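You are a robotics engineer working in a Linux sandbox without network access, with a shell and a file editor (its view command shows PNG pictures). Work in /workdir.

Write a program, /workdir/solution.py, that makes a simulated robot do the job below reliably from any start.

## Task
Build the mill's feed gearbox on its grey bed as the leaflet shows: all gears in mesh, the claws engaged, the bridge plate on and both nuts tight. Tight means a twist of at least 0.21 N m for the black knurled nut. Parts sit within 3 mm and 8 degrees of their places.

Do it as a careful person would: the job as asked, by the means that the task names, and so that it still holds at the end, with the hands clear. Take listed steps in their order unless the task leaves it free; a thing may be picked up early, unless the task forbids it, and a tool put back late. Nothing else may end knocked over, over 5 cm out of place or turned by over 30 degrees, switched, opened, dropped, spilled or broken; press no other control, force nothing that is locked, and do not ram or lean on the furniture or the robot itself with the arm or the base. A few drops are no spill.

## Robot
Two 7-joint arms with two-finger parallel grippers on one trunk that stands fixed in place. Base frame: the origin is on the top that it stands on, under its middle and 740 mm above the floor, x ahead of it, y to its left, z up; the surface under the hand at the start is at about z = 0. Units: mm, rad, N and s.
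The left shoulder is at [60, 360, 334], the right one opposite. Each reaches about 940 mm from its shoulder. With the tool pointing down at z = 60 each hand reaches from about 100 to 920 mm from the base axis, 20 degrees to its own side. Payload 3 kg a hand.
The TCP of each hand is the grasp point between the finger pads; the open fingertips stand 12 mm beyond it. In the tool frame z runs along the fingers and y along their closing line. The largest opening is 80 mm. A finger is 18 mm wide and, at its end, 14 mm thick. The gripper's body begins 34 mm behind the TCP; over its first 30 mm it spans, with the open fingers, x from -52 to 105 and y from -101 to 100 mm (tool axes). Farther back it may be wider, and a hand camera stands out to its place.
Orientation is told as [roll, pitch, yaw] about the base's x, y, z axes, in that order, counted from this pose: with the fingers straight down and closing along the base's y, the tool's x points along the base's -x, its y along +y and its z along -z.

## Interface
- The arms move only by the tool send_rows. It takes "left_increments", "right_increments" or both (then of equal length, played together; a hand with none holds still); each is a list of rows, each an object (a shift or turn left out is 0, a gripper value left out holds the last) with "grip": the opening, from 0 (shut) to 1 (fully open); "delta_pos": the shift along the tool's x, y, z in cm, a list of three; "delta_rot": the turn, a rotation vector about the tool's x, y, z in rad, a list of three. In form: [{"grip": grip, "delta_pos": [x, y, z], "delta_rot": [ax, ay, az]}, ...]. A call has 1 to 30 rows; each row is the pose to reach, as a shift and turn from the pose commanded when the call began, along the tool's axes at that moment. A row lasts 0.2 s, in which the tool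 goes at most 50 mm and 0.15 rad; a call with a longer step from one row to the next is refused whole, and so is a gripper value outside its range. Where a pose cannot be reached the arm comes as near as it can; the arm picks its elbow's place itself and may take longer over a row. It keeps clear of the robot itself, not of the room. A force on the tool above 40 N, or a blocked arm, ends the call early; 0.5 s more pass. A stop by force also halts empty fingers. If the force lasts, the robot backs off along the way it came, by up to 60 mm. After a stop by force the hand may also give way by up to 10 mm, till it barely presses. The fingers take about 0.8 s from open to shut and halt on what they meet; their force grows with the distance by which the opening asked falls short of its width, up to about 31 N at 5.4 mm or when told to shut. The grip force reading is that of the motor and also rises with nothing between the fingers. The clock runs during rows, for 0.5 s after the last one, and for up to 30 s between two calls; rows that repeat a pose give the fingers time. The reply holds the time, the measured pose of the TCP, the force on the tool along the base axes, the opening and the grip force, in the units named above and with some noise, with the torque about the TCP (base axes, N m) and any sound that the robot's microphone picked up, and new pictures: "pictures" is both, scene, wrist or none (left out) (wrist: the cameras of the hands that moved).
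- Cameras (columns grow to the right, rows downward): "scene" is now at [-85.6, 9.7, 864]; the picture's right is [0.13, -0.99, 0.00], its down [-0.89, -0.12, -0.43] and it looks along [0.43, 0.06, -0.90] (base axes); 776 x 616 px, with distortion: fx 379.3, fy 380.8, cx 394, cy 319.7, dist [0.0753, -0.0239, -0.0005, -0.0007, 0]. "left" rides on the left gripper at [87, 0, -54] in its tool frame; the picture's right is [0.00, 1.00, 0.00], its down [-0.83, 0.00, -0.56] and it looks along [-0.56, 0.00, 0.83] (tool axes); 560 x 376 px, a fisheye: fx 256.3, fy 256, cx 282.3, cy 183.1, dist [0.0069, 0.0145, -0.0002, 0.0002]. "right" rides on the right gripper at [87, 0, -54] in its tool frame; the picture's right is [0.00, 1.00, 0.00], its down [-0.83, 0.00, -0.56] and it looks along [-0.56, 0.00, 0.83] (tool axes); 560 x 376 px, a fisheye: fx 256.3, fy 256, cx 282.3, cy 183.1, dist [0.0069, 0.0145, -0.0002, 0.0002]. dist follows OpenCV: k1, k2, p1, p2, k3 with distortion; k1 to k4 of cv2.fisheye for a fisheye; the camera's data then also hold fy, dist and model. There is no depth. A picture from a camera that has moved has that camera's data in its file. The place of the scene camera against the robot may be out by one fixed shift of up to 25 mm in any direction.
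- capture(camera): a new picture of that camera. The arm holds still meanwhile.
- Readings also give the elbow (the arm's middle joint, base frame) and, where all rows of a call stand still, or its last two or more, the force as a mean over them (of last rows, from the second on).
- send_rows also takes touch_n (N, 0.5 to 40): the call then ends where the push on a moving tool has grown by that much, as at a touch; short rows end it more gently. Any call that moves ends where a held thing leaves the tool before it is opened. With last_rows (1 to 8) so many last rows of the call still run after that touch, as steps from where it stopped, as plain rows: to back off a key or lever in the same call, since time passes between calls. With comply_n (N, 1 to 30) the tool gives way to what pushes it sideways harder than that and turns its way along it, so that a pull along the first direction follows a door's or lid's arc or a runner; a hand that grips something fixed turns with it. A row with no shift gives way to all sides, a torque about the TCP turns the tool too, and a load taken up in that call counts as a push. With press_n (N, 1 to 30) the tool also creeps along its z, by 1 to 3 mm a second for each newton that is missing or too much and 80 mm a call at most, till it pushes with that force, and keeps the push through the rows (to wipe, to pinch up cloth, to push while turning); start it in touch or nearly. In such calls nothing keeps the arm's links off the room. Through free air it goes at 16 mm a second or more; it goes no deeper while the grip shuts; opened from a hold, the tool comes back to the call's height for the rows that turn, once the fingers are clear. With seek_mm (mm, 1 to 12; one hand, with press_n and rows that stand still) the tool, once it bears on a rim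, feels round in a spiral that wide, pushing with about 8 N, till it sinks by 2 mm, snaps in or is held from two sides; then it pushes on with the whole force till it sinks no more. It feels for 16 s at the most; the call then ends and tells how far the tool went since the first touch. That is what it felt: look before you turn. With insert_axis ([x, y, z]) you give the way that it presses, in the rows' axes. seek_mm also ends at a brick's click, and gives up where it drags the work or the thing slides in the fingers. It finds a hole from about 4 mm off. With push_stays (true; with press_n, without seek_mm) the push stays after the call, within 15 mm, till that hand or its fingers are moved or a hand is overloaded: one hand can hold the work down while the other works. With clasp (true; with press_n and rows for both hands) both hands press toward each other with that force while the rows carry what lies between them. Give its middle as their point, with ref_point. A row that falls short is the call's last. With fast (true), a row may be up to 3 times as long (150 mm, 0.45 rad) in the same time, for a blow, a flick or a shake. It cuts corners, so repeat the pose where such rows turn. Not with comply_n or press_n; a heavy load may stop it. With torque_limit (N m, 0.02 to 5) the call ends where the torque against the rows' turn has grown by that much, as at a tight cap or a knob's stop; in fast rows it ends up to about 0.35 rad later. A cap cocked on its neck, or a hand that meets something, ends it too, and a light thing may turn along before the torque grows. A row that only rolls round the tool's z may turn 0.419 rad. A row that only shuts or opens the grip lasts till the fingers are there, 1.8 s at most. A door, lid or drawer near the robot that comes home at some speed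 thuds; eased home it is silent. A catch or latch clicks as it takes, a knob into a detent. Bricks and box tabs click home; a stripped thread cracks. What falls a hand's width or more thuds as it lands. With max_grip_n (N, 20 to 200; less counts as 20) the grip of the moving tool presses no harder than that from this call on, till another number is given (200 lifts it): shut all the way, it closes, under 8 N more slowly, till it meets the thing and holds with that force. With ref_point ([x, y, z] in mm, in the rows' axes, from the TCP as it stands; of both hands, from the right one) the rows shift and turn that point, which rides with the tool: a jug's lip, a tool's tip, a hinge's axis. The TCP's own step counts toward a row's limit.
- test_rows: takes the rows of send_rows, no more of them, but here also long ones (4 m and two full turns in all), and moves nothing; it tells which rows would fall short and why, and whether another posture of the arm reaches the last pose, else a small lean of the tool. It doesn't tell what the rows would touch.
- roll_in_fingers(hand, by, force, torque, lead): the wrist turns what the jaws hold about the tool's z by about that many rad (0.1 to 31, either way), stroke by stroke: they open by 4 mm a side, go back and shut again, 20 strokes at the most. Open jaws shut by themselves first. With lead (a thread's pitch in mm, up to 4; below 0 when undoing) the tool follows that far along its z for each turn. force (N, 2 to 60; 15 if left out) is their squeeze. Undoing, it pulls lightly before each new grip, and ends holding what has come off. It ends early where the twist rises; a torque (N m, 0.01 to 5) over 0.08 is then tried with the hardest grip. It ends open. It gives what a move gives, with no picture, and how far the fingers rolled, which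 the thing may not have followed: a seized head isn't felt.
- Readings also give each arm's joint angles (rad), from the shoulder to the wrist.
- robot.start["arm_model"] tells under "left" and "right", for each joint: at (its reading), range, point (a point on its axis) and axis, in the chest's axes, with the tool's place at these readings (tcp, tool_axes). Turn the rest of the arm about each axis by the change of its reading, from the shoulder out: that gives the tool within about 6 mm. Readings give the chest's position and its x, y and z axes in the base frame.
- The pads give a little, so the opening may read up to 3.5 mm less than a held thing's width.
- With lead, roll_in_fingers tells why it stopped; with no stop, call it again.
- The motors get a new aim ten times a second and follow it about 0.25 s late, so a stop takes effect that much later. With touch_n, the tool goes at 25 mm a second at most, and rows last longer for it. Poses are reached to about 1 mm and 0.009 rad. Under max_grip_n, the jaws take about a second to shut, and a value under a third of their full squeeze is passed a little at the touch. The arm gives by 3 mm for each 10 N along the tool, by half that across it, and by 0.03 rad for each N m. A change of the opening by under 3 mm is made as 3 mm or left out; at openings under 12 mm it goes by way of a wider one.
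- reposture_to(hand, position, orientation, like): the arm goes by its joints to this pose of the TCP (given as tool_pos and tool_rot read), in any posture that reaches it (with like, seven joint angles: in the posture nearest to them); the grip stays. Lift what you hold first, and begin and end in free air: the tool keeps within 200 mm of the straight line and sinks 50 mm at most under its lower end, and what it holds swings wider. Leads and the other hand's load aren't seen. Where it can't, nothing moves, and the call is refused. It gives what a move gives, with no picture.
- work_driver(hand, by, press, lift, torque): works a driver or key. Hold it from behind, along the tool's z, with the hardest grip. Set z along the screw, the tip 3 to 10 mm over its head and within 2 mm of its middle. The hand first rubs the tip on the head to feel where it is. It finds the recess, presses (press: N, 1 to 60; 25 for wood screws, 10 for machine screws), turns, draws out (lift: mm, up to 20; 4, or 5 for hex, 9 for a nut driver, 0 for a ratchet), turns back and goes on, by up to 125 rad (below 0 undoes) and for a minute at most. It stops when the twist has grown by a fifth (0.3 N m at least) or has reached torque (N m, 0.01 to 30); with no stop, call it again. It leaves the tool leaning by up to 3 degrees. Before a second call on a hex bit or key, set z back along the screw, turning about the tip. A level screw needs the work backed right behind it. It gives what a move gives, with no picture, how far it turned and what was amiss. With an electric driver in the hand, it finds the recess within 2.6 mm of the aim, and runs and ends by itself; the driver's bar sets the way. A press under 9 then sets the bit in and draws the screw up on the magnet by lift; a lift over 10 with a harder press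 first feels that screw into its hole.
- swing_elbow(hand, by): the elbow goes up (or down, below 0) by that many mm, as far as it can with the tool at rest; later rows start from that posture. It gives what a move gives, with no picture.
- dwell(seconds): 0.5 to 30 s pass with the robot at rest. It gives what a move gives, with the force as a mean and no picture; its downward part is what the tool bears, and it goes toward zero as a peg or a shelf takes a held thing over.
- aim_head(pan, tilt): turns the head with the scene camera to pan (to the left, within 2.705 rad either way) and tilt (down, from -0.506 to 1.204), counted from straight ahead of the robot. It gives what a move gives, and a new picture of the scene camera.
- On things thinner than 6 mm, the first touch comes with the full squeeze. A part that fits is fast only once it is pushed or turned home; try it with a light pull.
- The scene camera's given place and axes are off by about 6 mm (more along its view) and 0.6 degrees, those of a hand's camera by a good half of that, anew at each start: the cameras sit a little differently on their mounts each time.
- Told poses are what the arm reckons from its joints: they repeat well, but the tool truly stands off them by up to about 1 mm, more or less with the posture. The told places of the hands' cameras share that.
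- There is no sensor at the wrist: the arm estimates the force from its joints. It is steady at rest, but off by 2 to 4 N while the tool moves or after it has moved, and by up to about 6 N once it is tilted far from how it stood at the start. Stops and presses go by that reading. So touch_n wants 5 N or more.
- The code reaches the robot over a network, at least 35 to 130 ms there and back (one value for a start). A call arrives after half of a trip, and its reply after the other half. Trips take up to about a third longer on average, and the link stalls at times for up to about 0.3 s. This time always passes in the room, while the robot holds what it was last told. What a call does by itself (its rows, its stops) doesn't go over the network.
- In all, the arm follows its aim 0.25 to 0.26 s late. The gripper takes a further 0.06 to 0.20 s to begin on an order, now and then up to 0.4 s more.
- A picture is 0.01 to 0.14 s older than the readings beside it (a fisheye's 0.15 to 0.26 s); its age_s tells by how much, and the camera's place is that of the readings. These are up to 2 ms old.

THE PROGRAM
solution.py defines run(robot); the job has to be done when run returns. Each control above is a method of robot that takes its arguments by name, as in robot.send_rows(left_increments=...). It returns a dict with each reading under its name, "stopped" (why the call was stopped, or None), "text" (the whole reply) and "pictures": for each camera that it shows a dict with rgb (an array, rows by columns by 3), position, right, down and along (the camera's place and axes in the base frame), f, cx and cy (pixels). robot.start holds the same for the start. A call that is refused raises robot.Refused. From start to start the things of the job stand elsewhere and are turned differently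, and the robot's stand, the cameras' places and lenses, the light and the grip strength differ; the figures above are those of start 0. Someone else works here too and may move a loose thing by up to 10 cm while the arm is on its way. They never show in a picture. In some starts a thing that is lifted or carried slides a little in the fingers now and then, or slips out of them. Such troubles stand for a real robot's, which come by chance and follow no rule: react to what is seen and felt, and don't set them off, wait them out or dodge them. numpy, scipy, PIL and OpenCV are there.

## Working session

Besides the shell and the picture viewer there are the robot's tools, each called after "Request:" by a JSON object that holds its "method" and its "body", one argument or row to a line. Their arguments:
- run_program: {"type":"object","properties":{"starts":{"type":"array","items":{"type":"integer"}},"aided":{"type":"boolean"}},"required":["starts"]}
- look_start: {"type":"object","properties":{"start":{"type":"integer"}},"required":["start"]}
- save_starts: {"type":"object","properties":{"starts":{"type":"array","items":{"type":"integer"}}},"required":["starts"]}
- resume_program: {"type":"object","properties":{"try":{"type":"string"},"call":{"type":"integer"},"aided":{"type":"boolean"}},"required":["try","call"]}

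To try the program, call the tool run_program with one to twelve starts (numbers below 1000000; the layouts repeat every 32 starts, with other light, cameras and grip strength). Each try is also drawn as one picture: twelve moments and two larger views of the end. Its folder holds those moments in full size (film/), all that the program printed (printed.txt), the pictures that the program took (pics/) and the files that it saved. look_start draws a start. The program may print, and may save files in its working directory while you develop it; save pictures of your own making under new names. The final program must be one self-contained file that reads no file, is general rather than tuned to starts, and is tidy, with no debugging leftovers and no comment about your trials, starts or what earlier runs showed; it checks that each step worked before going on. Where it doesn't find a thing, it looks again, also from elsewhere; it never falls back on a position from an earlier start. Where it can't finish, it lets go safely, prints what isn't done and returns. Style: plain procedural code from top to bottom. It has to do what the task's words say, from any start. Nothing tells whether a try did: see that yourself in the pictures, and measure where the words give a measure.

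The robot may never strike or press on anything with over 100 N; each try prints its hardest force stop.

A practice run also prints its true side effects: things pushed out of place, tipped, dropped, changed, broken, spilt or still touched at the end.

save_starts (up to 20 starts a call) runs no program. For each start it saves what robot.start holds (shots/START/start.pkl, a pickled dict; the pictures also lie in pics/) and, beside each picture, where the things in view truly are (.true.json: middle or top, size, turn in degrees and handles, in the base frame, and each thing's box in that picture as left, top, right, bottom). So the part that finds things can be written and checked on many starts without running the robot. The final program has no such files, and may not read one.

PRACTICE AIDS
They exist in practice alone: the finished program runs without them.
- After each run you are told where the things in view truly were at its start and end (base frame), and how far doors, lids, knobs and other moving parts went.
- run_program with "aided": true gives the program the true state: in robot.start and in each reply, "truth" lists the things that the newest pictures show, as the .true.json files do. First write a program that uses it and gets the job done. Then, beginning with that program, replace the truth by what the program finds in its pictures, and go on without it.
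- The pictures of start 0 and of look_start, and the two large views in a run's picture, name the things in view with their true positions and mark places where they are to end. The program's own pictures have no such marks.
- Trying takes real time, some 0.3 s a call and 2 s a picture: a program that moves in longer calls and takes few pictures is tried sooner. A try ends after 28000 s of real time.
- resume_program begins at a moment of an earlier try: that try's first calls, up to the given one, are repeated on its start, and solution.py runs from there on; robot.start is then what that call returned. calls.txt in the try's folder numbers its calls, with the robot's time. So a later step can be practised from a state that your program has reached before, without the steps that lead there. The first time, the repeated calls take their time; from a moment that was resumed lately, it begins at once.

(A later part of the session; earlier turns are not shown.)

```bash
cd /workdir && cat src/g_steps.py
```

```text
# ---------------------------------------------------------------- picking up

def make_grip(width, tilt, foot, later, spin=0., askew=0., risk=0.):
    """A grip tells the part's width, the hand's tilt, where the part's foot is in the tool's axes, the hand's tilt and
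    the part's lean when it is put down again, how far the part's yaw is ahead of the hand's once the fingers are shut,
    by how much the fingers turn the part as they shut, and a cost for how unsure it is."""
    return dict(width=width, tilt=tilt, foot=foot, later=later, spin=spin, askew=askew, risk=risk + 10 * abs(askew))


def least_height(tilt):
    """The height of the TCP at which the finger tips, the plug or the camera come close to what the part rests on."""
    sin, cos = np.sin(tilt), np.cos(tilt)
    return max(1.5 + 9 * abs(sin) + 12 * cos, 5 + 52 * sin - 44 * cos, 5 - 106 * sin - 42 * cos)


def standing_grips(thing, tilt):
    """Tilted fingers reach as far down as straight ones. A tall part can also be taken by its very top,
    and the plate anywhere near its middle."""
    kind, sin, cos = thing['kind'], abs(np.sin(tilt)), np.cos(tilt)
    holds = [(width, height, 0.) for width, height, steepest in THINGS[kind]['grips'] if abs(tilt) <= steepest]
    if height_of(kind) > 40 and abs(tilt) < .4:
        holds.append((holds[0][0], height_of(kind) + 3, 12.))
    shifts = [(offset, spin) for offset in np.arange(-60., 61., 20.) for spin in (0., np.pi)] if kind == 'plate' else [(0., 0.)]
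    return [make_grip(width, tilt, tool_axes(0., tilt).T @ (offset - max(12 * sin - 9 * cos, 0), 0.,
                                                            -max(height + 9 * sin + 12 * cos - 12, least_height(tilt))),
                      (tilt, 0.), spin, risk=risk + .08 * abs(offset))
            for width, height, risk in holds for offset, spin in shifts]


def lying_grips(thing, tilt):
    """A part that lies or leans is taken by its sides or its ends, if need be askew. Where the hand can tilt far enough,
    as with its camera dipped toward the part's top, it stands the part up; else it lays it flat elsewhere."""
    shape, lean, length = THINGS[thing['kind']], thing['lean'], height_of(thing['kind'])
    girth, height, _ = max(shape['grips'])
    height, flat = min(height, length - 4), np.pi / 2 - shape['lying'][1]
    sides = [(girth, length, along, way) for along in {height, max(height - 25, length / 2)} for way in (0., np.pi)]
    ends = [(length, girth, length / 2, way) for way in (-np.pi / 2, np.pi / 2)]
    holds = [(width, along, spin, askew, tilt, flat) for width, across, along, spin in sides + ends * (lean == flat)
             for askew in (0., .3, -.3, .6, -.6) if abs(askew) < .6 * np.arctan2(across, width) and (lean > 1 or not askew)]
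    holds += [(girth, height, spin, 0., hand_tilt, 0.) for hand_tilt in (tilt,) + DIPS * (tilt == 0) for spin in (0., np.pi)]
    grips = []
    for width, along, spin, askew, hand_tilt, later_lean in holds:
        line, yaw = axes_of(thing)[:, 2], thing['yaw'] - spin + askew
        axes, later_tilt = tool_axes(yaw, hand_tilt), hand_tilt + np.cos(spin) * (later_lean - lean)
        lift = max(least_height(hand_tilt) - shape['lying'][0] - along * line[2], max(shell(thing['kind']))[0] - 28, 0)
        back = abs(np.sin(spin)) * (12 * np.sin(hand_tilt) + 9 * np.cos(hand_tilt) - 8)
        foot = axes.T @ -(along * line + lift * UP + back * heading(yaw))
        if lift < 11 + 2 * abs(hand_tilt) and -.45 < later_tilt < 1.4 and min(foot[2], foot[2] + length * line @ axes[:, 2]) > -30:
            grips.append(make_grip(width, hand_tilt, foot, (later_tilt, later_lean), spin, askew, .08 * abs(foot[0])))
    return grips


def upturned_grips(thing, tilt):
    """A steeply tilted hand can tip a part that is upside down onto its side; else it can only put it elsewhere."""
    radius, bottom, top = max(shell(thing['kind']))
    height = height_of(thing['kind'])
    foot = (-max(12 * np.sin(tilt) - 9 * np.cos(tilt), 0), 0., height - max(height - (bottom + top) / 2 + 3, least_height(tilt)))
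    later = (max(tilt - np.pi / 2, -.4 - radius / 130), np.pi / 2) if tilt > .8 else (tilt, np.pi)
    return [make_grip(2 * radius - .5, tilt, tool_axes(0., tilt).T @ foot, later)]


def grips_for(thing, tilt):
    """All grips in that tilt, with the fingers' opening and a name.
    Where the hand cannot choose its yaw, the fingers may come down barely opened."""
    grips = (lying_grips if is_lying(thing) else upturned_grips if thing['lean'] else standing_grips)(thing, tilt)
    rooms = (FINGER_ROOM, NARROW_ROOM) if has_direction(thing) else (FINGER_ROOM,)
    return [dict(grip, opening=grip['width'] / np.cos(grip['askew']) + 18 * np.tan(abs(grip['askew'])) + room,
                 risk=grip['risk'] + 6 * (room < FINGER_ROOM), name=(grip['tilt'], grip['spin'], grip['askew'], grip['width'] + room, round(grip['foot'][0])))
            for grip in grips for room in rooms]


def has_direction(thing):
    return thing['kind'] == 'plate' or is_lying(thing)


def ways_to_part(hand, points, thing, grip):
    yaws = [thing['yaw'] - grip['spin'] + grip['askew']] if has_direction(thing) else ALL_YAWS
    return ways_to(hand, points, thing['place'], grip['foot'], grip['opening'], grip['tilt'], yaws)


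def ways_to_seat(hand, points, step, grip):
    (kind, along, seat), (tilt, lean) = step, grip['later']
    if lean or (tilt > .4 and kind == 'nut') or (step, hand, tilt) in S['unreached']:
        return []
    yaws = [S['bed'][hand][2] - grip['spin']] if kind == 'plate' else ALL_YAWS
    return ways_to(hand, points, on_bed(hand, along, seat), grip['foot'], grip['width'] + RELEASE_ROOM, tilt, yaws)


def best_plan(step, parts, after=()):
    """The easiest way to get one of these parts for a step, now or after other steps,
    as (cost, part, hand, grip, whether it can go straight to its seat)."""
    choices = [(hand, thing, obstacles(hand, thing, after)) for hand in S['hands'] for thing in parts]
    plans = []
    for tilt in TILTS:
        for hand, thing, points in choices:
            for grip in grips_for(thing, tilt):
                at_part = [] if (hand, grip['name']) in thing['failed'] else ways_to_part(hand, points, thing, grip)
                if at_part:
                    at_seat = ways_to_seat(hand, points, step, grip)
                    cost = at_part[0][0] + grip['risk'] + sum(5 + 10 * (name[1] == grip['spin']) for _, name in thing['failed'])
                    cost += min(at_seat[0][0], DETOUR_COST) / 2 if at_seat else DETOUR_COST * (1 + grip['later'][1])
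                    plans.append((cost, thing, hand, grip, bool(at_seat)))
        if plans and min(plan[0] for plan in plans) < .5 * DETOUR_COST + 14 * abs(tilt):
            break
    return min(plans, key=lambda plan: plan[0], default=None)


def aim_at(thing, hand, grip):
    """Goes to a part, measures it and brings the hand right over it. Returns the TCP's place in that grip,
    or None where the way is barred or the part is not as was thought."""
    planned = dict(thing)
    if not come_over(hand, ways_to_part(hand, obstacles(hand, thing), thing, grip)):
        return thing['failed'].add((hand, grip['name']))
    set_opening(hand, grip['opening'])
    D['tag'] = 'high_' + thing['kind'][:5]; D['info'] = dict(thing)  #DBG
    follow_moves(look(hand))
    if apart(thing['place'], planned['place']) > 12:
        return None
    move(hand, at_height(S['aim'][hand][0], min(top_of(thing) + (100 if thing['kind'] == 'plate' else 45), APPROACH_HEIGHT)))
    D['tag'] = 'low_' + thing['kind'][:5]; D['info'] = dict(thing)  #DBG
    if not measure(look(hand), thing):
        failed = thing['failed'] | {(hand, grip['name'])}
        find_again(thing)
        if apart(thing['place'], planned['place']) < 12:
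            thing['failed'] = failed
        return None
    if abs(wrap(thing['yaw'] - planned['yaw'])) > .3:
        return None
    axes = turn(UP, thing['yaw'] - planned['yaw']) @ S['aim'][hand][1]
    grasp = thing['place'] - axes @ grip['foot']
    move(hand, at_height(grasp, S['aim'][hand][0][2]), axes)
    return grasp


def close_on(hand, grasp, top, grip):
    """Lowers the open fingers round a part, a little to one side where they touch something, and shuts them."""
    for shift in (0., .9, -.9, 1.8, -1.8):
        goal = grasp + shift * S['aim'][hand][1][:, 1]
        move(hand, at_height(goal, max(top + 17, BED_TOP + 16, grasp[2] + 4)))
        arrived = move(hand, goal, step=3., touch_n=8) or pose(hand)[0][2] < grasp[2] + 2
        if not arrived: log('   TOUCHED', shift, pose(hand)[0] - grasp, bool(S['reading']['stopped']))  #DBG
        if arrived:
            set_opening(hand, 0.)
            log('   grip', hand, 'width', opening(hand), pose(hand)[0] - grasp)  #DBG
            return grip['width'] - 5 < opening(hand) < grip['width'] + 2.5
        if not S['reading']['stopped']:
            break
        move(hand, at_height(pose(hand)[0], pose(hand)[0][2] + 4))
    return False


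def pick(thing, hand, grip):
    """Takes a part. Tells whether the hand holds it."""
    grasp = aim_at(thing, hand, grip)
    if grasp is None:
        return False
    if close_on(hand, grasp, top_of(thing), grip):
        pos, axes = pose(hand)
        foot = axes.T @ (thing['place'] - pos)
        foot[1] = 0. if grip['askew'] else grip['foot'][1]
        S['held'] = dict(grip, thing=thing, hand=hand, width=opening(hand), foot=foot, points=(cloud(thing)[::7] - pos) @ axes)
    else:
        log('   PICK FAILED', pose(hand)[0] - grasp, S['reading']['stopped'], opening(hand))  #DBG
        thing['failed'].add((hand, grip['name']))
        empty = opening(hand) < 3
        set_opening(hand, grip['opening'])
        if empty:
            find_again(thing)
    rise(hand)
    return bool(S['held'])


# ---------------------------------------------------------------- dragging

def dragging_grips(thing, tilt):
    """The shut finger tips rest on the top of a low part, at its middle or near its rim."""
    kind, side = thing['kind'], np.sign(tilt)
    holds = ([(0., spin) for spin in ALL_YAWS[::6]] if kind == 'plate' else
             [(offset, 0.) for offset in {0., side * (THINGS[kind]['body'][-1][0] - 4)}])
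    return [dict(make_grip(0., tilt, (-9 * side, 0., 12.) - tool_axes(0., tilt).T @ (offset, 0., height_of(kind)), None, spin),
                 opening=0., name=('drag', spin, tilt, offset)) for offset, spin in holds]


def best_drag(step, thing, hand, points, pos, axes):
    """The shift, free for the part and for the hand in that pose, after which the part is easiest to take, or None."""
    home, edge = thing['place'], cloud(thing)[::5, :2]
    tree, shifts = KDTree(np.vstack([cloud(other) for other in others_than(thing)] + [S['clutter']])[:, :2]), []
    for direction in RING[::3]:
        for distance in np.arange(10., 61., 10.):
            shift = distance * direction
            if tree.query(edge + shift[:2])[0].min() < 4 or gaps(points, pos + shift, axes, 0.).min() <= 0 or not posture(hand, pos + shift, axes):
                break
            if distance in (30, 60):
                thing['place'] = home + shift
                plan = best_plan(step, [thing])
                shifts += [(plan[0] + distance / 10, shift)] if plan else []
    thing['place'] = home
    return min(shifts, key=lambda entry: entry[0], default=(0., None))[1]


def drag(step, thing):
    """Slides a low part that no grip fits to a place where one does. Tells whether there was a way to try."""
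    if thing['lean'] or height_of(thing['kind']) > 25:
        return False
    for tilt, hand in [(tilt, hand) for tilt in TILTS if tilt < .9 for hand in S['hands']]:
        points = obstacles(hand, thing)
        for grip in dragging_grips(thing, tilt):
            ways = [] if (hand, grip['name']) in thing['failed'] else ways_to_part(hand, points, thing, grip)
            if not ways or best_drag(step, thing, hand, points, *ways[0][1:]) is None:
                continue
            log('DRAG', thing['kind'], thing['place'], hand, grip['name'], 'cost %.1f' % ways[0][0], 't', S['reading']['t'])  #DBG
            spot = aim_at(thing, hand, grip)
            shift = None if spot is None else best_drag(step, thing, hand, points, spot, S['aim'][hand][1])
            if shift is not None:
                move(hand, spot + 15 * UP)
                move(hand, spot - 4 * UP, step=1., touch_n=6)
                log('   on top', pose(hand)[0] - spot, S['reading'][hand + '_wrist_force'], 'shift', shift)  #DBG
                move(hand, pose(hand)[0] - 1.5 * UP + shift, step=3.)
                log('   dragged', pose(hand)[0] - spot, S['reading'][hand + '_wrist_force'], lost_truth(thing))  #DBG
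                thing['place'] = thing['place'] + at_height(pose(hand)[0] - spot, 0.)
                find_again(thing)
            elif spot is not None:
                thing['failed'].add((hand, grip['name']))
            return True
    return False


# ---------------------------------------------------------------- putting down

def held_foot(hand):
    pos, axes = pose(hand)
    return pos + axes @ S['held']['foot']


def carry(hand, foot, axes=None, **options):
    """Moves the held part's foot to a point."""
    axes = S['aim'][hand][1] if axes is None else axes
    return move(hand, foot - axes @ S['held']['foot'], axes, **options)


def lower(hand, goal, z, step=2.):
    """Lowers the held part over the goal till its foot is at z, or it touches twice at one height. Returns the foot's height."""
    touched_at = np.inf
    for _ in range(8):
        height = max(held_foot(hand)[2] - 29 * step, z)
        arrived = carry(hand, at_height(goal, height), step=step, touch_n=8)
        if held_foot(hand)[2] < z + 3 and (height == z or not arrived) or not arrived and touched_at < held_foot(hand)[2] + 1.5:
            break
        if not arrived:
            touched_at = held_foot(hand)[2]
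            carry(hand, at_height(goal, touched_at + 2))
    log('   down', held_foot(hand) - at_height(goal, 0), (S['reading']['stopped'] or '')[:18], S['reading'][hand + '_wrist_force'])  #DBG
    return held_foot(hand)[2]


def let_go(hand):
    width, S['held'] = S['held']['width'], None
    set_opening(hand, width + RELEASE_ROOM)
    rise(hand)


def free_places(hand, thing, points, yaws):
    """Where a part can lie on the open mat, as (place, yaw), the roomiest and handiest first."""
    places = floor_grid((400, S['bed'][hand][1]), 160, 420, 20.).reshape(-1, 3)
    reach = {arm: np.linalg.norm(places - at_height(shoulder(arm), 0), axis=1) for arm in S['hands']}
    awkward = sum(np.maximum(np.abs(distance - 510) - 170, 0) * (1. if arm == hand else .2) for arm, distance in reach.items())
    tree, found = KDTree(points[:, :2]), []
    for yaw in yaws:
        edge = cloud(dict(thing, place=np.zeros(3), yaw=yaw))[::11]
        room = tree.query((places[:, None] + edge)[..., :2], distance_upper_bound=70.)[0].min(1)
        cost = np.maximum(70 - room, 0) + awkward + .03 * np.linalg.norm(places - S['aim'][hand][0], axis=1)
        found += [(cost[index], places[index], yaw) for index in np.flatnonzero(room > 12)]
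    return [(place, yaw) for _, place, yaw in sorted(found, key=lambda entry: entry[0])]


def can_be_stood_up(hand, points, thing):
    return any(ways_to_part(hand, points, thing, grip) for grip in grips_for(thing, 0.) if not grip['later'][1])


def put_down(hand):
    """Puts the held part on a free place of the mat; one that is to lie, so that it can be stood up from there."""
    held = S['held']
    thing, (tilt, lean) = held['thing'], held['later']
    resting = dict(thing, lean=lean)
    rest = posed(thing, np.zeros(3), 0., lean)['place'][2] if lean else 0.
    z = max(least_height(tilt) - 2 + (tool_axes(0., tilt) @ held['foot'])[2], rest)
    yaws = ALL_YAWS[::2] if thing['kind'] == 'plate' else np.pi + np.arange(-1.3, 1.4, .65) if is_lying(resting) else [0.]
    points, tries = obstacles(hand, thing, STEPS[:-3]), 0
    for place, yaw in free_places(hand, resting, points, yaws)[:400]:
        ways = ways_to(hand, points, at_height(place, z), held['foot'], held['width'] + FINGER_ROOM + 10, tilt,
                       [yaw - held['spin']] if has_direction(resting) else ALL_YAWS)
        if not ways or ways[0][0] > DETOUR_COST:
            continue
        if is_lying(resting) and not can_be_stood_up(hand, points, dict(resting, place=at_height(place, rest), yaw=yaw)):
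            continue
        if come_over(hand, ways):
            carry(hand, at_height(place, z + 20))
            lower(hand, place, z - (3 if z == rest else 0), 1.)
            thing.update(place=at_height(held_foot(hand), rest), yaw=yaw, lean=lean, failed=set())
            log('   put down', thing['kind'], thing['place'], 'yaw %.2f lean %.2f cost %.1f' % (yaw, lean, ways[0][0]), 'z', z)  #DBG
            return let_go(hand)
        tries += 1
        if tries == 4:
            break
    raise Stuck('no free place to put the %s down' % thing['kind'])


# ---------------------------------------------------------------- setting in

def entry_height(step):
    kind, along, _ = step
    return BED_TOP if kind == 'axle' else STUD_TOP if kind == 'plate' or along in STUD_PLACES else AXLE_TOP


def feel_for_hole(hand):
    """Feels round in a spiral till the held part sinks. Returns where its foot then is."""
    down = S['aim'][hand][1].T @ -UP
    move(hand, rest=4, press_n=9, seek_mm=4, insert_axis=down.tolist())
    log('   SEEK', held_foot(hand), S['reading']['t'], S['reading']['stopped'])  #DBG
    return held_foot(hand)


def can_turn(hand, points, foot, axes):
    """Whether the hand has room and a posture with the held part's foot there and these axes."""
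    pos = foot - axes @ S['held']['foot']
    return bool(posture(hand, pos, axes)) and gaps(points, pos, axes, S['held']['width'] + RELEASE_ROOM).min() > 0


def slide_on(hand, step):
    """Lowers the held part home, feeling for its hole where it meets a rim and turning it where teeth or claws meet
    end on. Tells whether it is home. One that has slid down in the fingers seems a little high; if it could be
    perched there, several turns must have changed nothing."""
    kind, along, seat = step
    goal, axes, points = on_bed(hand, along, seat), S['aim'][hand][1], obstacles(hand, S['held']['thing'])
    end_on, angles = TURNS.get(kind, (0., ()))
    turns = [turn(UP, angle) @ axes for angle in angles if can_turn(hand, points, goal, turn(UP, angle) @ axes)]
    carry(hand, at_height(goal, entry_height(step) + 12))
    z, felt_at, turned_at = lower(hand, goal, seat - 1.5), [], []
    while z > seat + 2:
        vain = sum(abs(height - z) < 2 for height in felt_at)
        may_feel = vain < (1 if z < seat + MOST_SLIDE else 2) and len(felt_at) < 5
        if turns and (abs(z - seat - end_on) < 1.3 or vain or not may_feel):
            turned_at.append(z)
            carry(hand, at_height(goal, z + 3))
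            carry(hand, at_height(goal, z + 3), turns.pop(0))
        elif may_feel:
            felt_at.append(z)
            goal = feel_for_hole(hand)
            carry(hand, goal + UP)
        else:
            return z < seat + MOST_SLIDE and (kind not in PERCHES or sum(abs(height - z) < 2 for height in turned_at) >= 3)
        z = lower(hand, goal, seat - 1.5)
    return True


def free_turn(hand, step, way):
    """How far the hand can turn that way about the upright with a nut."""
    pos, axes = S['aim'][hand]
    points, angles = obstacles(hand, S['held']['thing']), []
    for angle in way * np.arange(.25, 1.51, .25):
        if not can_turn(hand, points, on_bed(hand, *step[1:]), turn(UP, angle) @ axes):
            break
        angles.append(angle)
    while angles and not can_reach(hand, *[(pos, turn(UP, angle) @ axes) for angle in angles]):
        angles.pop()
    return angles[-1] if angles else 0.


def stroke(hand, axes):
    """Turns the nut till the hand has these axes, following the thread down."""
    pos, before = S['aim'][hand]
    move(hand, pos - wrap(yaw_of(before) - yaw_of(axes)) * THREAD_PITCH / (2 * np.pi) * UP, axes)
    log('   stroke %.2f' % wrap(yaw_of(before) - yaw_of(pose(hand)[1])), pose(hand)[0], (S['reading']['stopped'] or '')[:40], S['reading'][hand + '_wrist_force'], S['reading'][hand + '_torque'], S['reading'][hand + '_grasp_force'])  #DBG


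def start_nut(hand, step, first, last):
    """Sets the held nut on its stud, turns it once and pulls lightly to feel whether the thread has caught."""
    goal = on_bed(hand, step[1], STUD_TOP + 10)
    for _ in range(4):
        carry(hand, goal)
        carry(hand, goal, first)
        if lower(hand, goal, STUD_TOP - 4, 1.) > STUD_TOP + 1:
            goal = at_height(feel_for_hole(hand), goal[2])
        stroke(hand, last)
        pos = pose(hand)[0]
        caught = not move(hand, pos + 6 * UP, step=.7, touch_n=10)
        log('   pull', caught, pose(hand)[0] - pos, S['reading'][hand + '_wrist_force'])  #DBG
        if caught:
            move(hand, pos)
            return True
    return False


def tighten(hand, sweep):
    """Turns on in small steps, and counts how often the fingers are forced apart over a corner of the knurl.
    A free nut follows them; only a tight one makes them slip, at a twist of 0.3 to 0.5 N m."""
    slips, narrowest, (pos, first) = 0, opening(hand), S['aim'][hand]
    widths = []  #DBG
    for angle in np.arange(.09, sweep, .09):
        move(hand, pos, turn(UP, -angle) @ first)
        widths.append(opening(hand))  #DBG
        if opening(hand) > narrowest + .5:
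            slips, narrowest = slips + 1, opening(hand)
        narrowest = min(narrowest, opening(hand))
    log('   tighten', slips, widths)  #DBG
    return slips


def screw_on(hand, step):
    """Runs the held nut down, stroke by stroke, and tightens it. Tells whether its thread caught."""
    _, along, seat = step
    held = S['held']
    carry(hand, on_bed(hand, along, STUD_TOP + 10))
    first, last = (turn(UP, free_turn(hand, step, way)) @ S['aim'][hand][1] for way in (1, -1))
    sweep = wrap(yaw_of(first) - yaw_of(last))
    if sweep < .7 or not start_nut(hand, step, first, last):
        return False
    place, slips = held_foot(hand), 0
    for turned in np.arange(sweep, 60., sweep):
        z = STUD_TOP - 1 - turned * THREAD_PITCH / (2 * np.pi)
        set_opening(hand, held['width'] + RELEASE_ROOM)
        move(hand, at_height(place, max(z, seat)) - first @ held['foot'], first)
        move(hand, width=0., rest=4, max_grip_n=NUT_GRIP)
        if z > seat + .3:
            stroke(hand, last)
        else:
            slips += tighten(hand, sweep)
        if slips >= 4:
            log('   turned %.1f' % turned, slips)  #DBG
            break
    move(hand, rest=1, max_grip_n=200)
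    if slips < 4:
        let_go(hand)
        raise Stuck('the nut does not get tight')
    return True


def height_on_pin(hand, thing, step):
    """Looks at a step's pin from close by. Returns the height of the part's foot on it, or None if it is not there."""
    kind, along, seat = step
    middle, reach = (seat + entry_height(step)) / 2, (entry_height(step) - seat) / 2 + 2
    over = on_bed(hand, along, max(seat + height_of(kind) + 35, STUD_TOP + 30))
    if not come_over(hand, ways_to(hand, obstacles(hand, thing), over, np.zeros(3), 80., .2, ALL_YAWS)):
        return None
    move(hand, over, width=80., rest=2)
    D['tag'] = 'pin_' + kind[:5]; D['info'] = dict(thing)  #DBG
    view = look(hand)
    trial = dict(thing, place=on_bed(hand, along, middle), yaw=0., lean=0.)
    trial['place'], score = fit_edges([view], trial, [UP], reach)
    inner, outer, top = THINGS[kind]['face']
    face = sample(likeness(view, THINGS[kind]['colour']), project(view, trial['place'] + top * UP + (inner + outer) / 2 * RING))
    log('   ON PIN', kind, trial['place'], '%.2f %.2f' % (score, face.mean()), tr(over, kind))  #DBG
    return trial['place'][2] if score > .45 and face.mean() > .1 else None


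def settle(hand, thing, step):
    """Looks whether a part that was lost over its pin has fallen home. If not, it is to be taken again."""
    kind, along, seat = step
    z = height_on_pin(hand, thing, step)
    if z is None:
        find_again(thing)
    else:
        z = max(z, seat + PERCHES.get(kind, 0.))
        thing.update(place=on_bed(hand, along, z), lean=0., loose=z > seat + 2.5, failed=set())


def set_in(hand, step):
    """Takes the held part to its place, brings it home and lets go. Where it can't, the part is still held."""
    held, (kind, along, seat) = S['held'], step
    thing = held['thing']
    if not come_over(hand, ways_to_seat(hand, obstacles(hand, thing), step, held)):
        return S['unreached'].add((step, hand, held['later'][0]))
    if D['aided']: D['tag'] = 'held_' + step[0][:5]; D['info'] = dict(S['held']); look(hand); held_error(hand)  #DBG
    if not (screw_on if kind == 'nut' else slide_on)(hand, step):
        return rise(hand)
    let_go(hand)
    thing.update(place=on_bed(hand, along, seat), yaw=S['bed'][hand][2], lean=0., loose=False)


# ---------------------------------------------------------------- the job

def loose_parts(kind):
    return [thing for thing in S['things'] if thing['kind'] == kind and thing['loose']]


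def fetch(step, parts, aside=False):
    """Makes one try at one of these parts: it goes to its seat, or to a handier place. One that has gone astray
    comes first, since it may be in the way. Tells whether the step is done."""
    astray = [thing for thing in parts if thing['lean'] or thing['place'][2] > STAND_FLOOR]
    plan = best_plan(step, astray) or best_plan(step, parts)
    if plan is None:
        if not any(drag(step, thing) for thing in parts):
            plan_afresh(step, parts)
        return False
    cost, thing, hand, grip, direct = plan
    log(step, hand, grip['name'], thing['place'], 'lean %.2f' % thing['lean'], 'cost %.1f' % cost, direct, 't', S['reading']['t'])  #DBG
    fallen = thing['lean'] > 0
    try:
        if pick(thing, hand, grip) and direct and not aside:
            set_in(hand, step)
        if S['held']:
            put_down(hand)
            if fallen:
                find_again(thing)
    except Dropped:
        foot, S['held'] = held_foot(hand), None
        log('DROPPED', thing['kind'], foot, S['reading']['t'], S['reading']['stopped'])  #DBG
        thing.update(place=at_height(foot, 0.), lean=0., failed=set())
        set_opening(hand, grip['width'] + RELEASE_ROOM)
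        rise(hand)
        if apart(foot, on_bed(hand, step[1])) < 25 and thing['kind'] != 'plate':
            settle(hand, thing, step)
        else:
            find_again(thing)
    return not thing['loose']


def plan_afresh(step, parts):
    """Forgets the ways that failed with these parts, to try them once more."""
    if not any(thing['failed'] for thing in parts):
        raise Stuck('no way to take the ' + step[0])
    for thing in parts:
        thing['failed'] = set()
    S['unreached'].clear()


def make_room():
    """Moves those parts to an open place that the growing gearbox would keep the hand from."""
    last_steps = {step[0]: number for number, step in enumerate(STEPS) if step[0] != 'axle'}
    for kind, number in last_steps.items():
        for thing in loose_parts(kind):
            for _ in range(10):
                later = best_plan(STEPS[number], [thing], STEPS[:number])
                if not later or later[0] > 1.5 * DETOUR_COST: log('later', kind, thing['place'], later and later[0])  #DBG
                if later and later[0] < 1.5 * DETOUR_COST:
                    break
                if best_plan(STEPS[number], [thing]):
                    fetch(STEPS[number], [thing], aside=True)
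                elif not drag(STEPS[number], thing):
                    break


def clear_hands():
    hand = S['working']
    if S['held']:
        try:
            put_down(hand)
        except (Stuck, Dropped):
            if S['held']:
                lower(hand, held_foot(hand), 0.)
                let_go(hand)
    if hand:
        withdraw(hand)
        rise(hand, 280.)


def begin(robot):
    S.clear()
    S.update(robot=robot, reading=robot.start, model=robot.start['arm_model'], chest=np.array(robot.start['chest position']),
             mount={hand: MOUNT for hand in HANDS}, mat={}, bed={}, views=[], things=[], working=None,
             hands=[], clutter=np.zeros((0, 3)), held=None, unreached=set())
    S['aim'] = {hand: pose(hand) for hand in HANDS}


def run(robot):
    begin(robot)
    D['aided'] = 'truth' in robot.start and D['held']  #DBG
    to_do = list(STEPS)
    try:
        survey()
        take_stock()
        map_clutter()
        save('survey')  #DBG
        make_room()
        while to_do:
            if not any(fetch(to_do[0], loose_parts(to_do[0][0])) for _ in range(30)):
                raise Stuck('the %s could not be set in' % to_do[0][0])
            to_do.pop(0)
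            save('step%d' % (len(STEPS) - len(to_do)))  #DBG
        print('The gearbox is built.')
    except Stuck as trouble:
        print('Stopped: %s. Not done: %s.' % (trouble, ', '.join(kind for kind, _, _ in to_do)))
    clear_hands()
```

```bash
cd /workdir && cat src/f_plan.py src/f_refind.py
```

```text
# ---------------------------------------------------------------- keeping clear

def robot_body(hand, margin):
    """Points on the mast, the arms' bases and the other arm's shoulder."""
    mast = at_height(S['chest'], 0.)
    pieces = [(mast, 55., 0., 15.), (mast, 37., 15., 140.), (mast - (35., 0., 0.), 37., 140., 450.),
              (shoulder(hand), 86., 0., 200.), (shoulder(OTHER[hand]), 86., 0., 240.), (shoulder(OTHER[hand]), 125., 240., 420.)]
    return np.vstack([at_height(centre, 0.) + column(radius + margin, *ends) for centre, radius, *ends in pieces])


def obstacles(hand, skip, steps=()):
    """Points on all that stands about, but for one thing, and on the parts of these steps as they will sit."""
    seated = [dict(kind=kind, place=on_bed(hand, along, seat), yaw=S['bed'][hand][2], lean=0.) for kind, along, seat in steps]
    return np.vstack([S['clutter'], robot_body(hand, 10. if steps else 0.)] + [cloud(thing) for thing in others_than(skip) + seated])


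def gaps(points, pos, axes, width):
    """How far each piece of the hand is from the nearest of these points."""
    inner = min(width, 80.) / 2
    pieces = np.array([
        [(-9, inner, -10), (9, inner + 14, 12)],        # finger tips
        [(-11, inner, -34), (11, inner + 28, -10)],     # finger roots
        [(-31, 0, -100), (31, 45, -34)],                # palm
        [(-31, 45, -100), (31, 102, -34)],              # ends of the body
        [(-53, 0, -100), (-31, 40, -44)],               # plug
        [(31, 0, -100), (106, 18, -42)],                # camera
        [(-60, 0, -260), (60, 60, -100)],               # wrist
    ], np.float32)
    local = np.float32((points - pos) @ axes)
    local = local[(np.abs(local + (0, 0, 120)) < (125, 125, 150)).all(1), None]
    local[..., 1] = np.abs(local[..., 1])
    return np.maximum(pieces[:, 0] - local, local - pieces[:, 1]).max(2).min(0, initial=99.)


def sees_past_mast(place, pos, axes):
    """Whether the bracket on the mast leaves the hand's camera a free line to that place."""
    line = np.linspace(place, pos + axes @ MOUNT[0], 12)[3:] - S['chest']
    return not (np.abs(line[:, :2]) < BRACKET).all(1).any()


def ways_to(hand, points, place, foot, width, tilt, yaws):
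    """The poses, as (cost, position, axes), in which the hand can come down among these points till a foot
    (given in the tool's axes) is at that place; the roomiest and easiest first. Near misses are tried a little turned."""
    points = points[np.linalg.norm(points[:, :2] - place[:2], axis=1) < 330]
    ways, near_misses = [], []
    for yaw in yaws:
        axes = tool_axes(yaw, tilt)
        pos = place - axes @ foot
        over = at_height(pos, APPROACH_HEIGHT)
        low = sees_past_mast(place, pos, axes) and posture(hand, pos, axes)
        high = low and posture(hand, over, axes)
        if high:
            room = np.minimum(gaps(points, pos, axes, width), gaps(points, over, axes, 80.))
            if room.min() > 0:
                ways.append((10 * np.exp(-room / 4).sum() + max(low[1], high[1]) + 4 * abs(tilt), pos, axes))
            elif room.min() > -5 and yaws is ALL_YAWS:
                near_misses += [yaw + change for change in (-.1, -.05, .05, .1)]
    if near_misses and not ways:
        return ways_to(hand, points, place, foot, width, tilt, near_misses)
    return sorted(ways, key=lambda way: way[0])


# ---------------------------------------------------------------- getting about

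def in_the_open(hand, pos, axes):
    """The pose above and ahead of this one that is far enough from the robot's body for a move by the joints."""
    x = pos[0]
    for centre, radius in ((shoulder(OTHER[hand]), 295.), (S['chest'], 240.), (shoulder(hand), 310.)):
        if abs(pos[1] - centre[1]) < radius:
            x = max(x, centre[0] + np.sqrt(radius ** 2 - (pos[1] - centre[1]) ** 2))
    spot = np.array([x, pos[1], max(pos[2], TRAVEL_HEIGHT)])
    return spot, turn(UP, bearing(spot - shoulder(hand)) - bearing(pos - shoulder(hand))) @ axes


def way_is_clear(hand, joints):
    """Whether the hand and its load pass all tall things when the arm goes evenly to these joint angles."""
    held = S['held'] if S['held'] and S['held']['hand'] == hand else dict(thing=None, points=np.zeros((1, 3)))
    points = np.vstack([S['clutter']] + [cloud(thing) for thing in others_than(held['thing'])])
    points = points[points[:, 2] > 40]
    tree, room = KDTree(points), []
    for between in np.linspace(S['reading'][hand + '_joint angles'], joints, 25):
        pos, axes = tool_pose(hand, between)
        room.append(min(gaps(points, pos, axes, 80.).min(), tree.query(pos + held['points'] @ axes.T, distance_upper_bound=30.)[0].min()))
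    if min(room) < min(room[0], room[-1], 13.) - 1: log('   way not clear', pose(hand)[0], pos, np.array(room).round())  #DBG
    return min(room) >= min(room[0], room[-1], 13.) - 1


def withdraw(hand):
    rise(hand)
    pos, axes = S['aim'][hand]
    spot, spot_axes = in_the_open(hand, pos, axes)
    if np.linalg.norm(spot - pos) > 1:
        move(hand, spot, spot_axes)


def swing(hand, pos, axes):
    """Takes a hand from wherever it is to a pose in the open. Where it needs room it goes by way of high points
    near the shoulder, and if need be in its easiest attitude."""
    withdraw(hand)
    start, start_axes = S['aim'][hand]
    for point, kept_axes in ((start, start_axes), (start, None), (pos, None), (pos, axes)):
        if jump(hand, pos, axes):
            return True
        spot, easy_axes = around_shoulder(hand, SIDE[hand] * bearing(point - shoulder(hand)), 420., 280.)
        jump(hand, in_the_open(hand, spot, easy_axes)[0], easy_axes if kept_axes is None else kept_axes)
    return jump(hand, pos, axes)


def make_way_for(hand):
    if S['working'] != hand:
        roomy = hand == 'right' or (S['bed'] and S['bed'][hand][1] < 150)
        swing(OTHER[hand], *around_shoulder(OTHER[hand], -1.4 if roomy else -.4, 500., 380.))
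        S['working'] = hand


def travel(hand, pos, axes, *beyond):
    """Brings a hand to a pose over the bench from which it can go straight on to the poses beyond,
    with the other arm out of the way. Tells whether it got there."""
    spot, spot_axes = in_the_open(hand, pos, axes)
    if posture(hand, spot, spot_axes) is None:
        return False
    make_way_for(hand)
    if not swing(hand, spot, spot_axes):
        return False
    if np.allclose(spot, pos) and not beyond:
        return True
    return can_reach(hand, (pos, axes), *beyond) and move(hand, pos, axes)


def come_over(hand, ways):
    """Brings the hand over its goal in the first of these ways that the robot can go down in. Tells whether it did."""
    tries = 0
    for _, pos, axes in ways:
        make_way_for(hand)
        if not has_posture(hand, pos, axes): log('   no posture', hand, pos, '%.2f' % yaw_of(axes))  #DBG
        if tries < 4 and has_posture(hand, pos, axes):
            tries += 1
            if travel(hand, at_height(pos, APPROACH_HEIGHT), axes, (pos, axes)):
                return True
    return False


# ---------------------------------------------------------------- keeping track of the parts

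def shift_thing(thing, place, yaw):
    spin = wrap(yaw - thing['yaw'], np.pi)
    if thing['kind'] == 'stand':
        for axle in S['things']:
            if axle['kind'] == 'axle' and axle['loose'] and axle['place'][2] == STAND_FLOOR:
                axle.update(place=place + turn(UP, spin) @ (axle['place'] - thing['place']), failed=set())
    thing.update(place=place, yaw=thing['yaw'] + spin, failed=set())


def follow_moves(view):
    """Takes note of loose things near the hand that no longer stand where they stood."""
    for thing in S['things']:
        if not thing['loose'] or thing['lean'] or thing['place'][2] > 0 or apart(thing['place'], view['pos']) > 260:
            continue
        others, grid = [other for other in others_than(thing) if other['kind'] != 'axle'], floor_grid(thing['place'], 130, 130, 2.)
        here = best_spot([view], thing['kind'], grid, others, thing['place'])
        if here[0] < .25 and shows(view, thing['place'] + 20 * UP, 15.):
            score, place, yaw = best_spot([view], thing['kind'], grid, others)
            log('   gone', thing['kind'], thing['place'], '%.2f' % here[0], '-> %.2f' % score, place, 'err %.1f' % terr(thing, S['reading'].get('truth')))  #DBG
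            if score > max(.25, 2 * here[0]):
                log('   MOVED', thing['kind'], 'err %.1f' % terr(dict(thing, place=place), S['reading'].get('truth')))  #DBG
                shift_thing(thing, place, yaw)


def posed(thing, middle, yaw, lean):
    """A copy of a round thing in that attitude, resting on the level of that point with its middle over it."""
    copy = dict(thing, place=np.zeros(3), yaw=yaw, lean=lean)
    rest = THINGS[thing['kind']]['lying'][0] if is_lying(copy) else height_of(thing['kind']) if lean else 0.
    return dict(copy, place=middle + at_height(-middle_of(copy), rest))


def silhouette(view, thing):
    mask = np.zeros(view['open'].shape, np.float32)
    pieces = [cloud(thing)] if is_flat(thing['kind']) else [
        thing['place'] + np.vstack([radius * RING + z * UP for z in ends]) @ axes_of(thing).T for radius, *ends in shell(thing['kind'])]
    for points in pieces:
        cv2.fillConvexPoly(mask, cv2.convexHull(np.int32(project(view, points) * 4)), 1, shift=2)
    return mask


def evidence_of(view, thing):
    """How much each pixel looks like this part, and whether it counts: flat things are a background, others hide it."""
    coloured = np.minimum(2 * likeness(view, THINGS[thing['kind']]['colour']), 1)
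    evidence, weight = np.maximum(coloured, .6 - 1.2 * likeness(view, 'mat')), view['open'].copy()
    for other in others_than(thing):
        covered = cv2.dilate(silhouette(view, other), np.ones((5, 5))) > 0
        if is_flat(other['kind']):
            evidence[covered] = (coloured * (1 - likeness(view, THINGS[other['kind']]['colour'])))[covered]
        else:
            weight[covered] = 0
    return evidence, weight


def shape_scores(view, evidence, weight, thing, shifts):
    """How well the pixels that look like a part fill its silhouette, and no more, with the part shifted by each of these."""
    inside = silhouette(view, thing)
    wider = cv2.dilate(inside, np.ones((9, 9)))
    x, y, width, height = cv2.boundingRect(np.uint8(wider))
    if min(width, height) < 10:
        return np.zeros(len(shifts))
    middle = project(view, middle_of(thing)[None])
    corners = project(view, middle_of(thing) + shifts) - middle + (x, y)
    means = []
    for mask in (inside, wider - inside):
        mask = mask[y:y + height, x:x + width]
        total, seen = (sample(cv2.matchTemplate(image, mask, cv2.TM_CCORR), corners) for image in (evidence * weight, weight))
        means.append(total / np.maximum(seen, .5 * mask.sum() + 1))
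    return means[0] - means[1]


def fit_attitude(view, thing, reach=6.):
    """Fits a round thing's place, and its yaw if it lies, to its edges. Returns the fitted copy and its score."""
    place, score = fit_edges([view], thing, LEVEL, reach)
    best = dict(thing, place=place)
    for step in (.12, .04) if is_lying(thing) else ():
        middle = middle_of(best)
        for yaw in best['yaw'] + step * np.array([-2, -1, 1, 2]):
            trial = dict(best, yaw=yaw)
            trial['place'] = trial['place'] + middle - middle_of(trial)
            place, trial_score = fit_edges([view], trial, LEVEL, 1.)
            if trial_score > score:
                best, score = dict(trial, place=place), trial_score
    return best, score


def floor_under(point):
    return max([0.] + [thing['place'][2] + height_of(thing['kind']) for thing in S['things']
                       if is_flat(thing['kind']) and footprint(thing, point, 0.)])


def identify(views, thing, near):
    """How a round part lies near this point, as a fitted copy and its score."""
    shape, shifts = THINGS[thing['kind']], floor_grid((0, 0), 30, 30, 2.).reshape(-1, 3)
    groups = [[(0., 0.)], [(yaw, np.pi / 2 - shape['lying'][1]) for yaw in ALL_YAWS[:12]]]
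    if not shape.get('reversible'):
        groups += [[(0., np.pi)], [(yaw + np.pi, lean) for yaw, lean in groups[1]]]
    seen, fits = [(view, *evidence_of(view, thing)) for view in views], []
    for floor in {floor_under(near + offset) for offset in 15 * RING[::9]}:
        for group in groups:
            trials = []
            for yaw, lean in group:
                trial = posed(thing, at_height(near, floor), yaw, lean)
                scores = np.mean([shape_scores(*sight, trial, shifts) for sight in seen], 0)
                trials.append((scores.max(), dict(trial, place=trial['place'] + shifts[scores.argmax()])))
            filled, trial = max(trials, key=lambda entry: entry[0])
            fitted = [fit_attitude(view, trial) for view in views]
            spread = np.ptp([middle_of(fit) for fit, _ in fitted], axis=0).max()
            edges = [(score - .3) * len(outline(fit, camera_place(view)[0])[0]) / 120 for view, (fit, score) in zip(views, fitted)]
            fits.append((filled + np.mean(edges) - .015 * spread - .035 * trial['lean'], fitted[-1][0]))
            log('      try lean %.2f yaw %.2f floor %.0f' % (trial['lean'], trial['yaw'], floor), middle_of(fitted[-1][0]), 'filled %.2f' % filled, np.array([score for _, score in fitted]), np.array(edges), 'spread %.1f' % spread, '=> %.2f' % fits[-1][0])  #DBG
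    return max(fits, key=lambda entry: entry[0])


def straight_edges(view, centre):
    """For each straight edge near a point, the ray to its middle and the normal of the plane in which the camera sees it."""
    eye, axes = camera_place(view)
    colours = sample(view['colours'], project(view, centre + floor_grid((0, 0), 90, 90, .5) @ axes.T))
    edges = []
    for channel in cv2.split(np.uint8(np.clip(110 + colours * (110, 330, 330), 0, 255))):
        lines = cv2.createLineSegmentDetector(quant=1.).detect(channel)[0]
        for ends in [] if lines is None else lines.reshape(-1, 2, 2):
            rays = centre - eye + (ends[:, ::-1] / 2 - 90) @ axes[:, :2].T
            if apart(*ends) > 30:
                edges.append((rays.mean(0), unit(np.cross(*rays))))
    return edges


def axle_lines(views, near):
    """Every line, as a point and a direction, on which an axle near this point would show one of the edges in both views."""
    (eye, _), (other_eye, _) = map(camera_place, views)
    edges, other_edges = (straight_edges(view, near + 35 * UP) for view in views)
    lines = []
    for ray, normal in edges:
        for _, other_normal in other_edges:
            line = np.cross(normal, other_normal)
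            point = eye + ray * ((other_eye - eye) @ other_normal) / (ray @ other_normal)
            if np.linalg.norm(line) > .25 and abs(unit(line)[2]) > .17 and apart(point, near) < 70 and -10 < point[2] < 105:
                lines += [(point + np.linalg.solve([normal, other_normal, line], (side, other_side, 0.)), unit(line * line[2]))
                          for side in (-5., 5.) for other_side in (-5., 5.)]
    return lines


def find_raised_axle(views, axle, near):
    """An axle that stands or leans mirrors the mat, so it is known by its edges alone. Returns a score and a fitted copy."""
    lines = axle_lines(views, near)
    if not lines:
        return 0., axle
    points, directions = np.array(lines)[:, None].transpose(2, 0, 1, 3)
    points, sides = points + np.arange(-72., 73., 2.)[:, None] * directions, []
    for view in views:
        across, free = unit(np.cross(directions, points - camera_place(view)[0])), dict(view, open=evidence_of(view, axle)[1])
        for side in (across, -across):
            strength = np.cumsum(edge_strength(free, project(view, points + 4.4 * side), project(view, points + 5.6 * side)), 1)
            sides.append((strength[:, 36:] - strength[:, :-36]) / 36)
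    feet = points[:, :-36] - directions
    scores = np.sqrt(np.min(sides, 0) * np.mean(sides, 0)) * (np.abs(feet[..., 2] - 14) < 18)
    fits = []
    for index in np.argsort(-scores.max(1))[:6]:
        line = directions[index, 0]
        trial = dict(axle, place=feet[index, scores[index].argmax()], yaw=bearing(line), lean=np.arccos(line[2]))
        trials = [(trial, [line], 8.)]
        if trial['lean'] < .17:
            middle = middle_of(trial)
            trials = [(dict(axle, place=at_height(middle, floor), lean=0.), LEVEL, 3.) for floor in (floor_under(middle), STAND_FLOOR)]
        for trial, *search in trials:
            place, score = fit_edges(views, trial, *search)
            fits.append((scores[index].max() + score - (.33 if trial['lean'] else .19), dict(trial, place=place)))
    return max(fits, key=lambda fit: fit[0])


def likely_places(views, thing):
    """Places that now look like a part of that kind and did not at first, the likeliest first."""
    kind, home = thing['kind'], at_height(thing['place'], 0.)
    grid = floor_grid((270, S['bed'][S['working']][1]), 420, KIT_REACH + 340, 3.)
    size = max(min(max(shell(kind))[0], 14.), 6.)
    total, weight = np.zeros((2,) + grid.shape[:2], np.float32)
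    for view in views:
        evidence, counts = evidence_of(view, thing)
        pixels = project(view, grid + size * UP)
        share = sample(counts, pixels) * np.float32(400 / np.maximum(np.linalg.norm(grid - camera_place(view)[0], axis=2), 300)) ** 6
        total += share * sample(evidence, pixels)
        weight += share
    radius = np.linalg.norm(floor_grid((0, 0), 51, 51, 3.), axis=2)
    now = total / (weight + .05)
    scores = mean_over(now, radius < size) - mean_over(now, (radius > 36) & (radius < 51))
    before = cv2.dilate(1 - np.minimum(2 * mosaic(S['views'], 'mat', grid, 4.), 1), np.ones((3, 3)))
    for first in S['stock']:
        before[footprint(first, grid, 10 + height_of(first['kind']) / 2)] = 0
    scores -= .7 * mean_over(before, radius < size) + np.linalg.norm(grid - home, axis=2) / 2500
    D['map'] = (now, before, scores)  #DBG
    return [place for score, place, _ in peaks(scores, grid, 3, 45.) if score > .12]


def look_closely(place):
    """Up to two close pictures of a place from different sides."""
    views = []
    for hand in sorted(S['hands'], key=lambda hand: abs(apart(place, shoulder(hand)) - 480) - 100 * (hand == S['working'])):
        points = obstacles(hand, None)
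        for tilt in (0., .35, .7):
            ways = ways_to(hand, points, place, tool_axes(0., tilt).T @ (-50 * np.sin(tilt), 0., -105.), 90., tilt, ALL_YAWS)
            for _ in range(2):
                ways = [way for way in ways if all(abs(wrap(yaw_of(way[2]) - yaw_of(view['axes']))) > 1. for view in views)]
                if come_over(hand, ways):
                    move(hand, at_height(S['aim'][hand][0], 105.), width=80., rest=2)
                    views.append(look(hand))
                if len(views) == 2:
                    return views
    return views


def look_about(point):
    hand, views = S['working'], []
    line = point - shoulder(hand)
    for inward in (0., -.35, .35):
        if travel(hand, *around_shoulder(hand, SIDE[hand] * bearing(line) + inward, np.clip(np.hypot(*line[:2]) + 40, 380, 600), 260., .4)):
            views.append(look(hand))
    return views


def find_plate(views, plate):
    score, place, yaw = best_spot(views, 'plate', floor_grid(plate['place'], 260, 260, 2.), others_than(plate))
    log('   PLATE', score, place, yaw, lost_truth(plate))  #DBG
    if score > .4:
        plate.update(place=place, yaw=yaw, failed=set())
    return score > .4


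def examine(views, thing, near, least_score):
    """How a part is placed near this point, as a fitted copy, or None where it does not show clearly enough."""
    fits = [identify(views, thing, near)]
    if apart(middle_of(fits[0][1]), near) > 25:
        fits = [identify(views, thing, at_height(middle_of(fits[0][1]), 0.))]
    if thing['kind'] == 'axle' and len(views) == 2:
        fits.append(find_raised_axle(views, thing, near))
    for score, found in fits: log('   CANDIDATE', thing['kind'], near, '%.2f' % score, middle_of(found), 'lean %.2f yaw %.2f' % (found['lean'], found['yaw']), 'truly', lost_truth(thing))  #DBG
    clear = [(fit_edges(views, found, LEVEL, 2.)[1] - .15 * rank, found) for rank, (score, found) in enumerate(fits) if score > least_score]
    return max(clear, key=lambda fit: fit[0], default=(0., None))[1]


def find_again(thing):
    """Looks for a part that is not as it was: at its last place, close by and all over the bench,
    and then once more for a fainter likeness."""
    rise(S['working'])
    set_opening(S['working'], 80.)
    for stage, least_score in [(stage, least_score) for least_score in (.55, .32) for stage in range(3)]:
        D['tag'] = 'search_' + thing['kind'][:5]; D['info'] = dict(thing)  #DBG
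        views = [] if stage == 0 else look_about(thing['place']) if stage == 1 else look_over_bench()
        if thing['kind'] == 'plate':
            if views and find_plate(views, thing):
                return
            continue
        for place in likely_places(views, thing) if views else [at_height(middle_of(thing), 0.)]:
            D['tag'] = 'close_' + thing['kind'][:5]; D['info'] = dict(thing, near=place)  #DBG
            close = look_closely(place)
            found = close and examine(close, thing, place, least_score)
            if found:
                return thing.update(found, failed=set())
    raise Stuck('the %s was not found again' % thing['kind'])


def measure(view, thing):
    """Measures a part's place closely, unless it sits on a pin. Tells whether it is there."""
    if thing['kind'] == 'plate':
        return fit_plate(view, thing)
    if thing['place'][2] > BED_TOP and not thing['lean']:
        return True
    found, score = fit_attitude(view, thing, 11. if thing['lean'] else 6.)
    log('   fit', thing['kind'], found['place'], 'moved', found['place'] - thing['place'], '%.2f' % (found['yaw'] - thing['yaw']), 'score %.2f' % score, 'truth %.1f' % terr(found, S['reading'].get('truth')))  #DBG
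    if score < .4 or (thing['place'][2] == 0 and identify([view], thing, thing['place'])[1]['lean']):
        return False
    thing.update(found)
    return True
```

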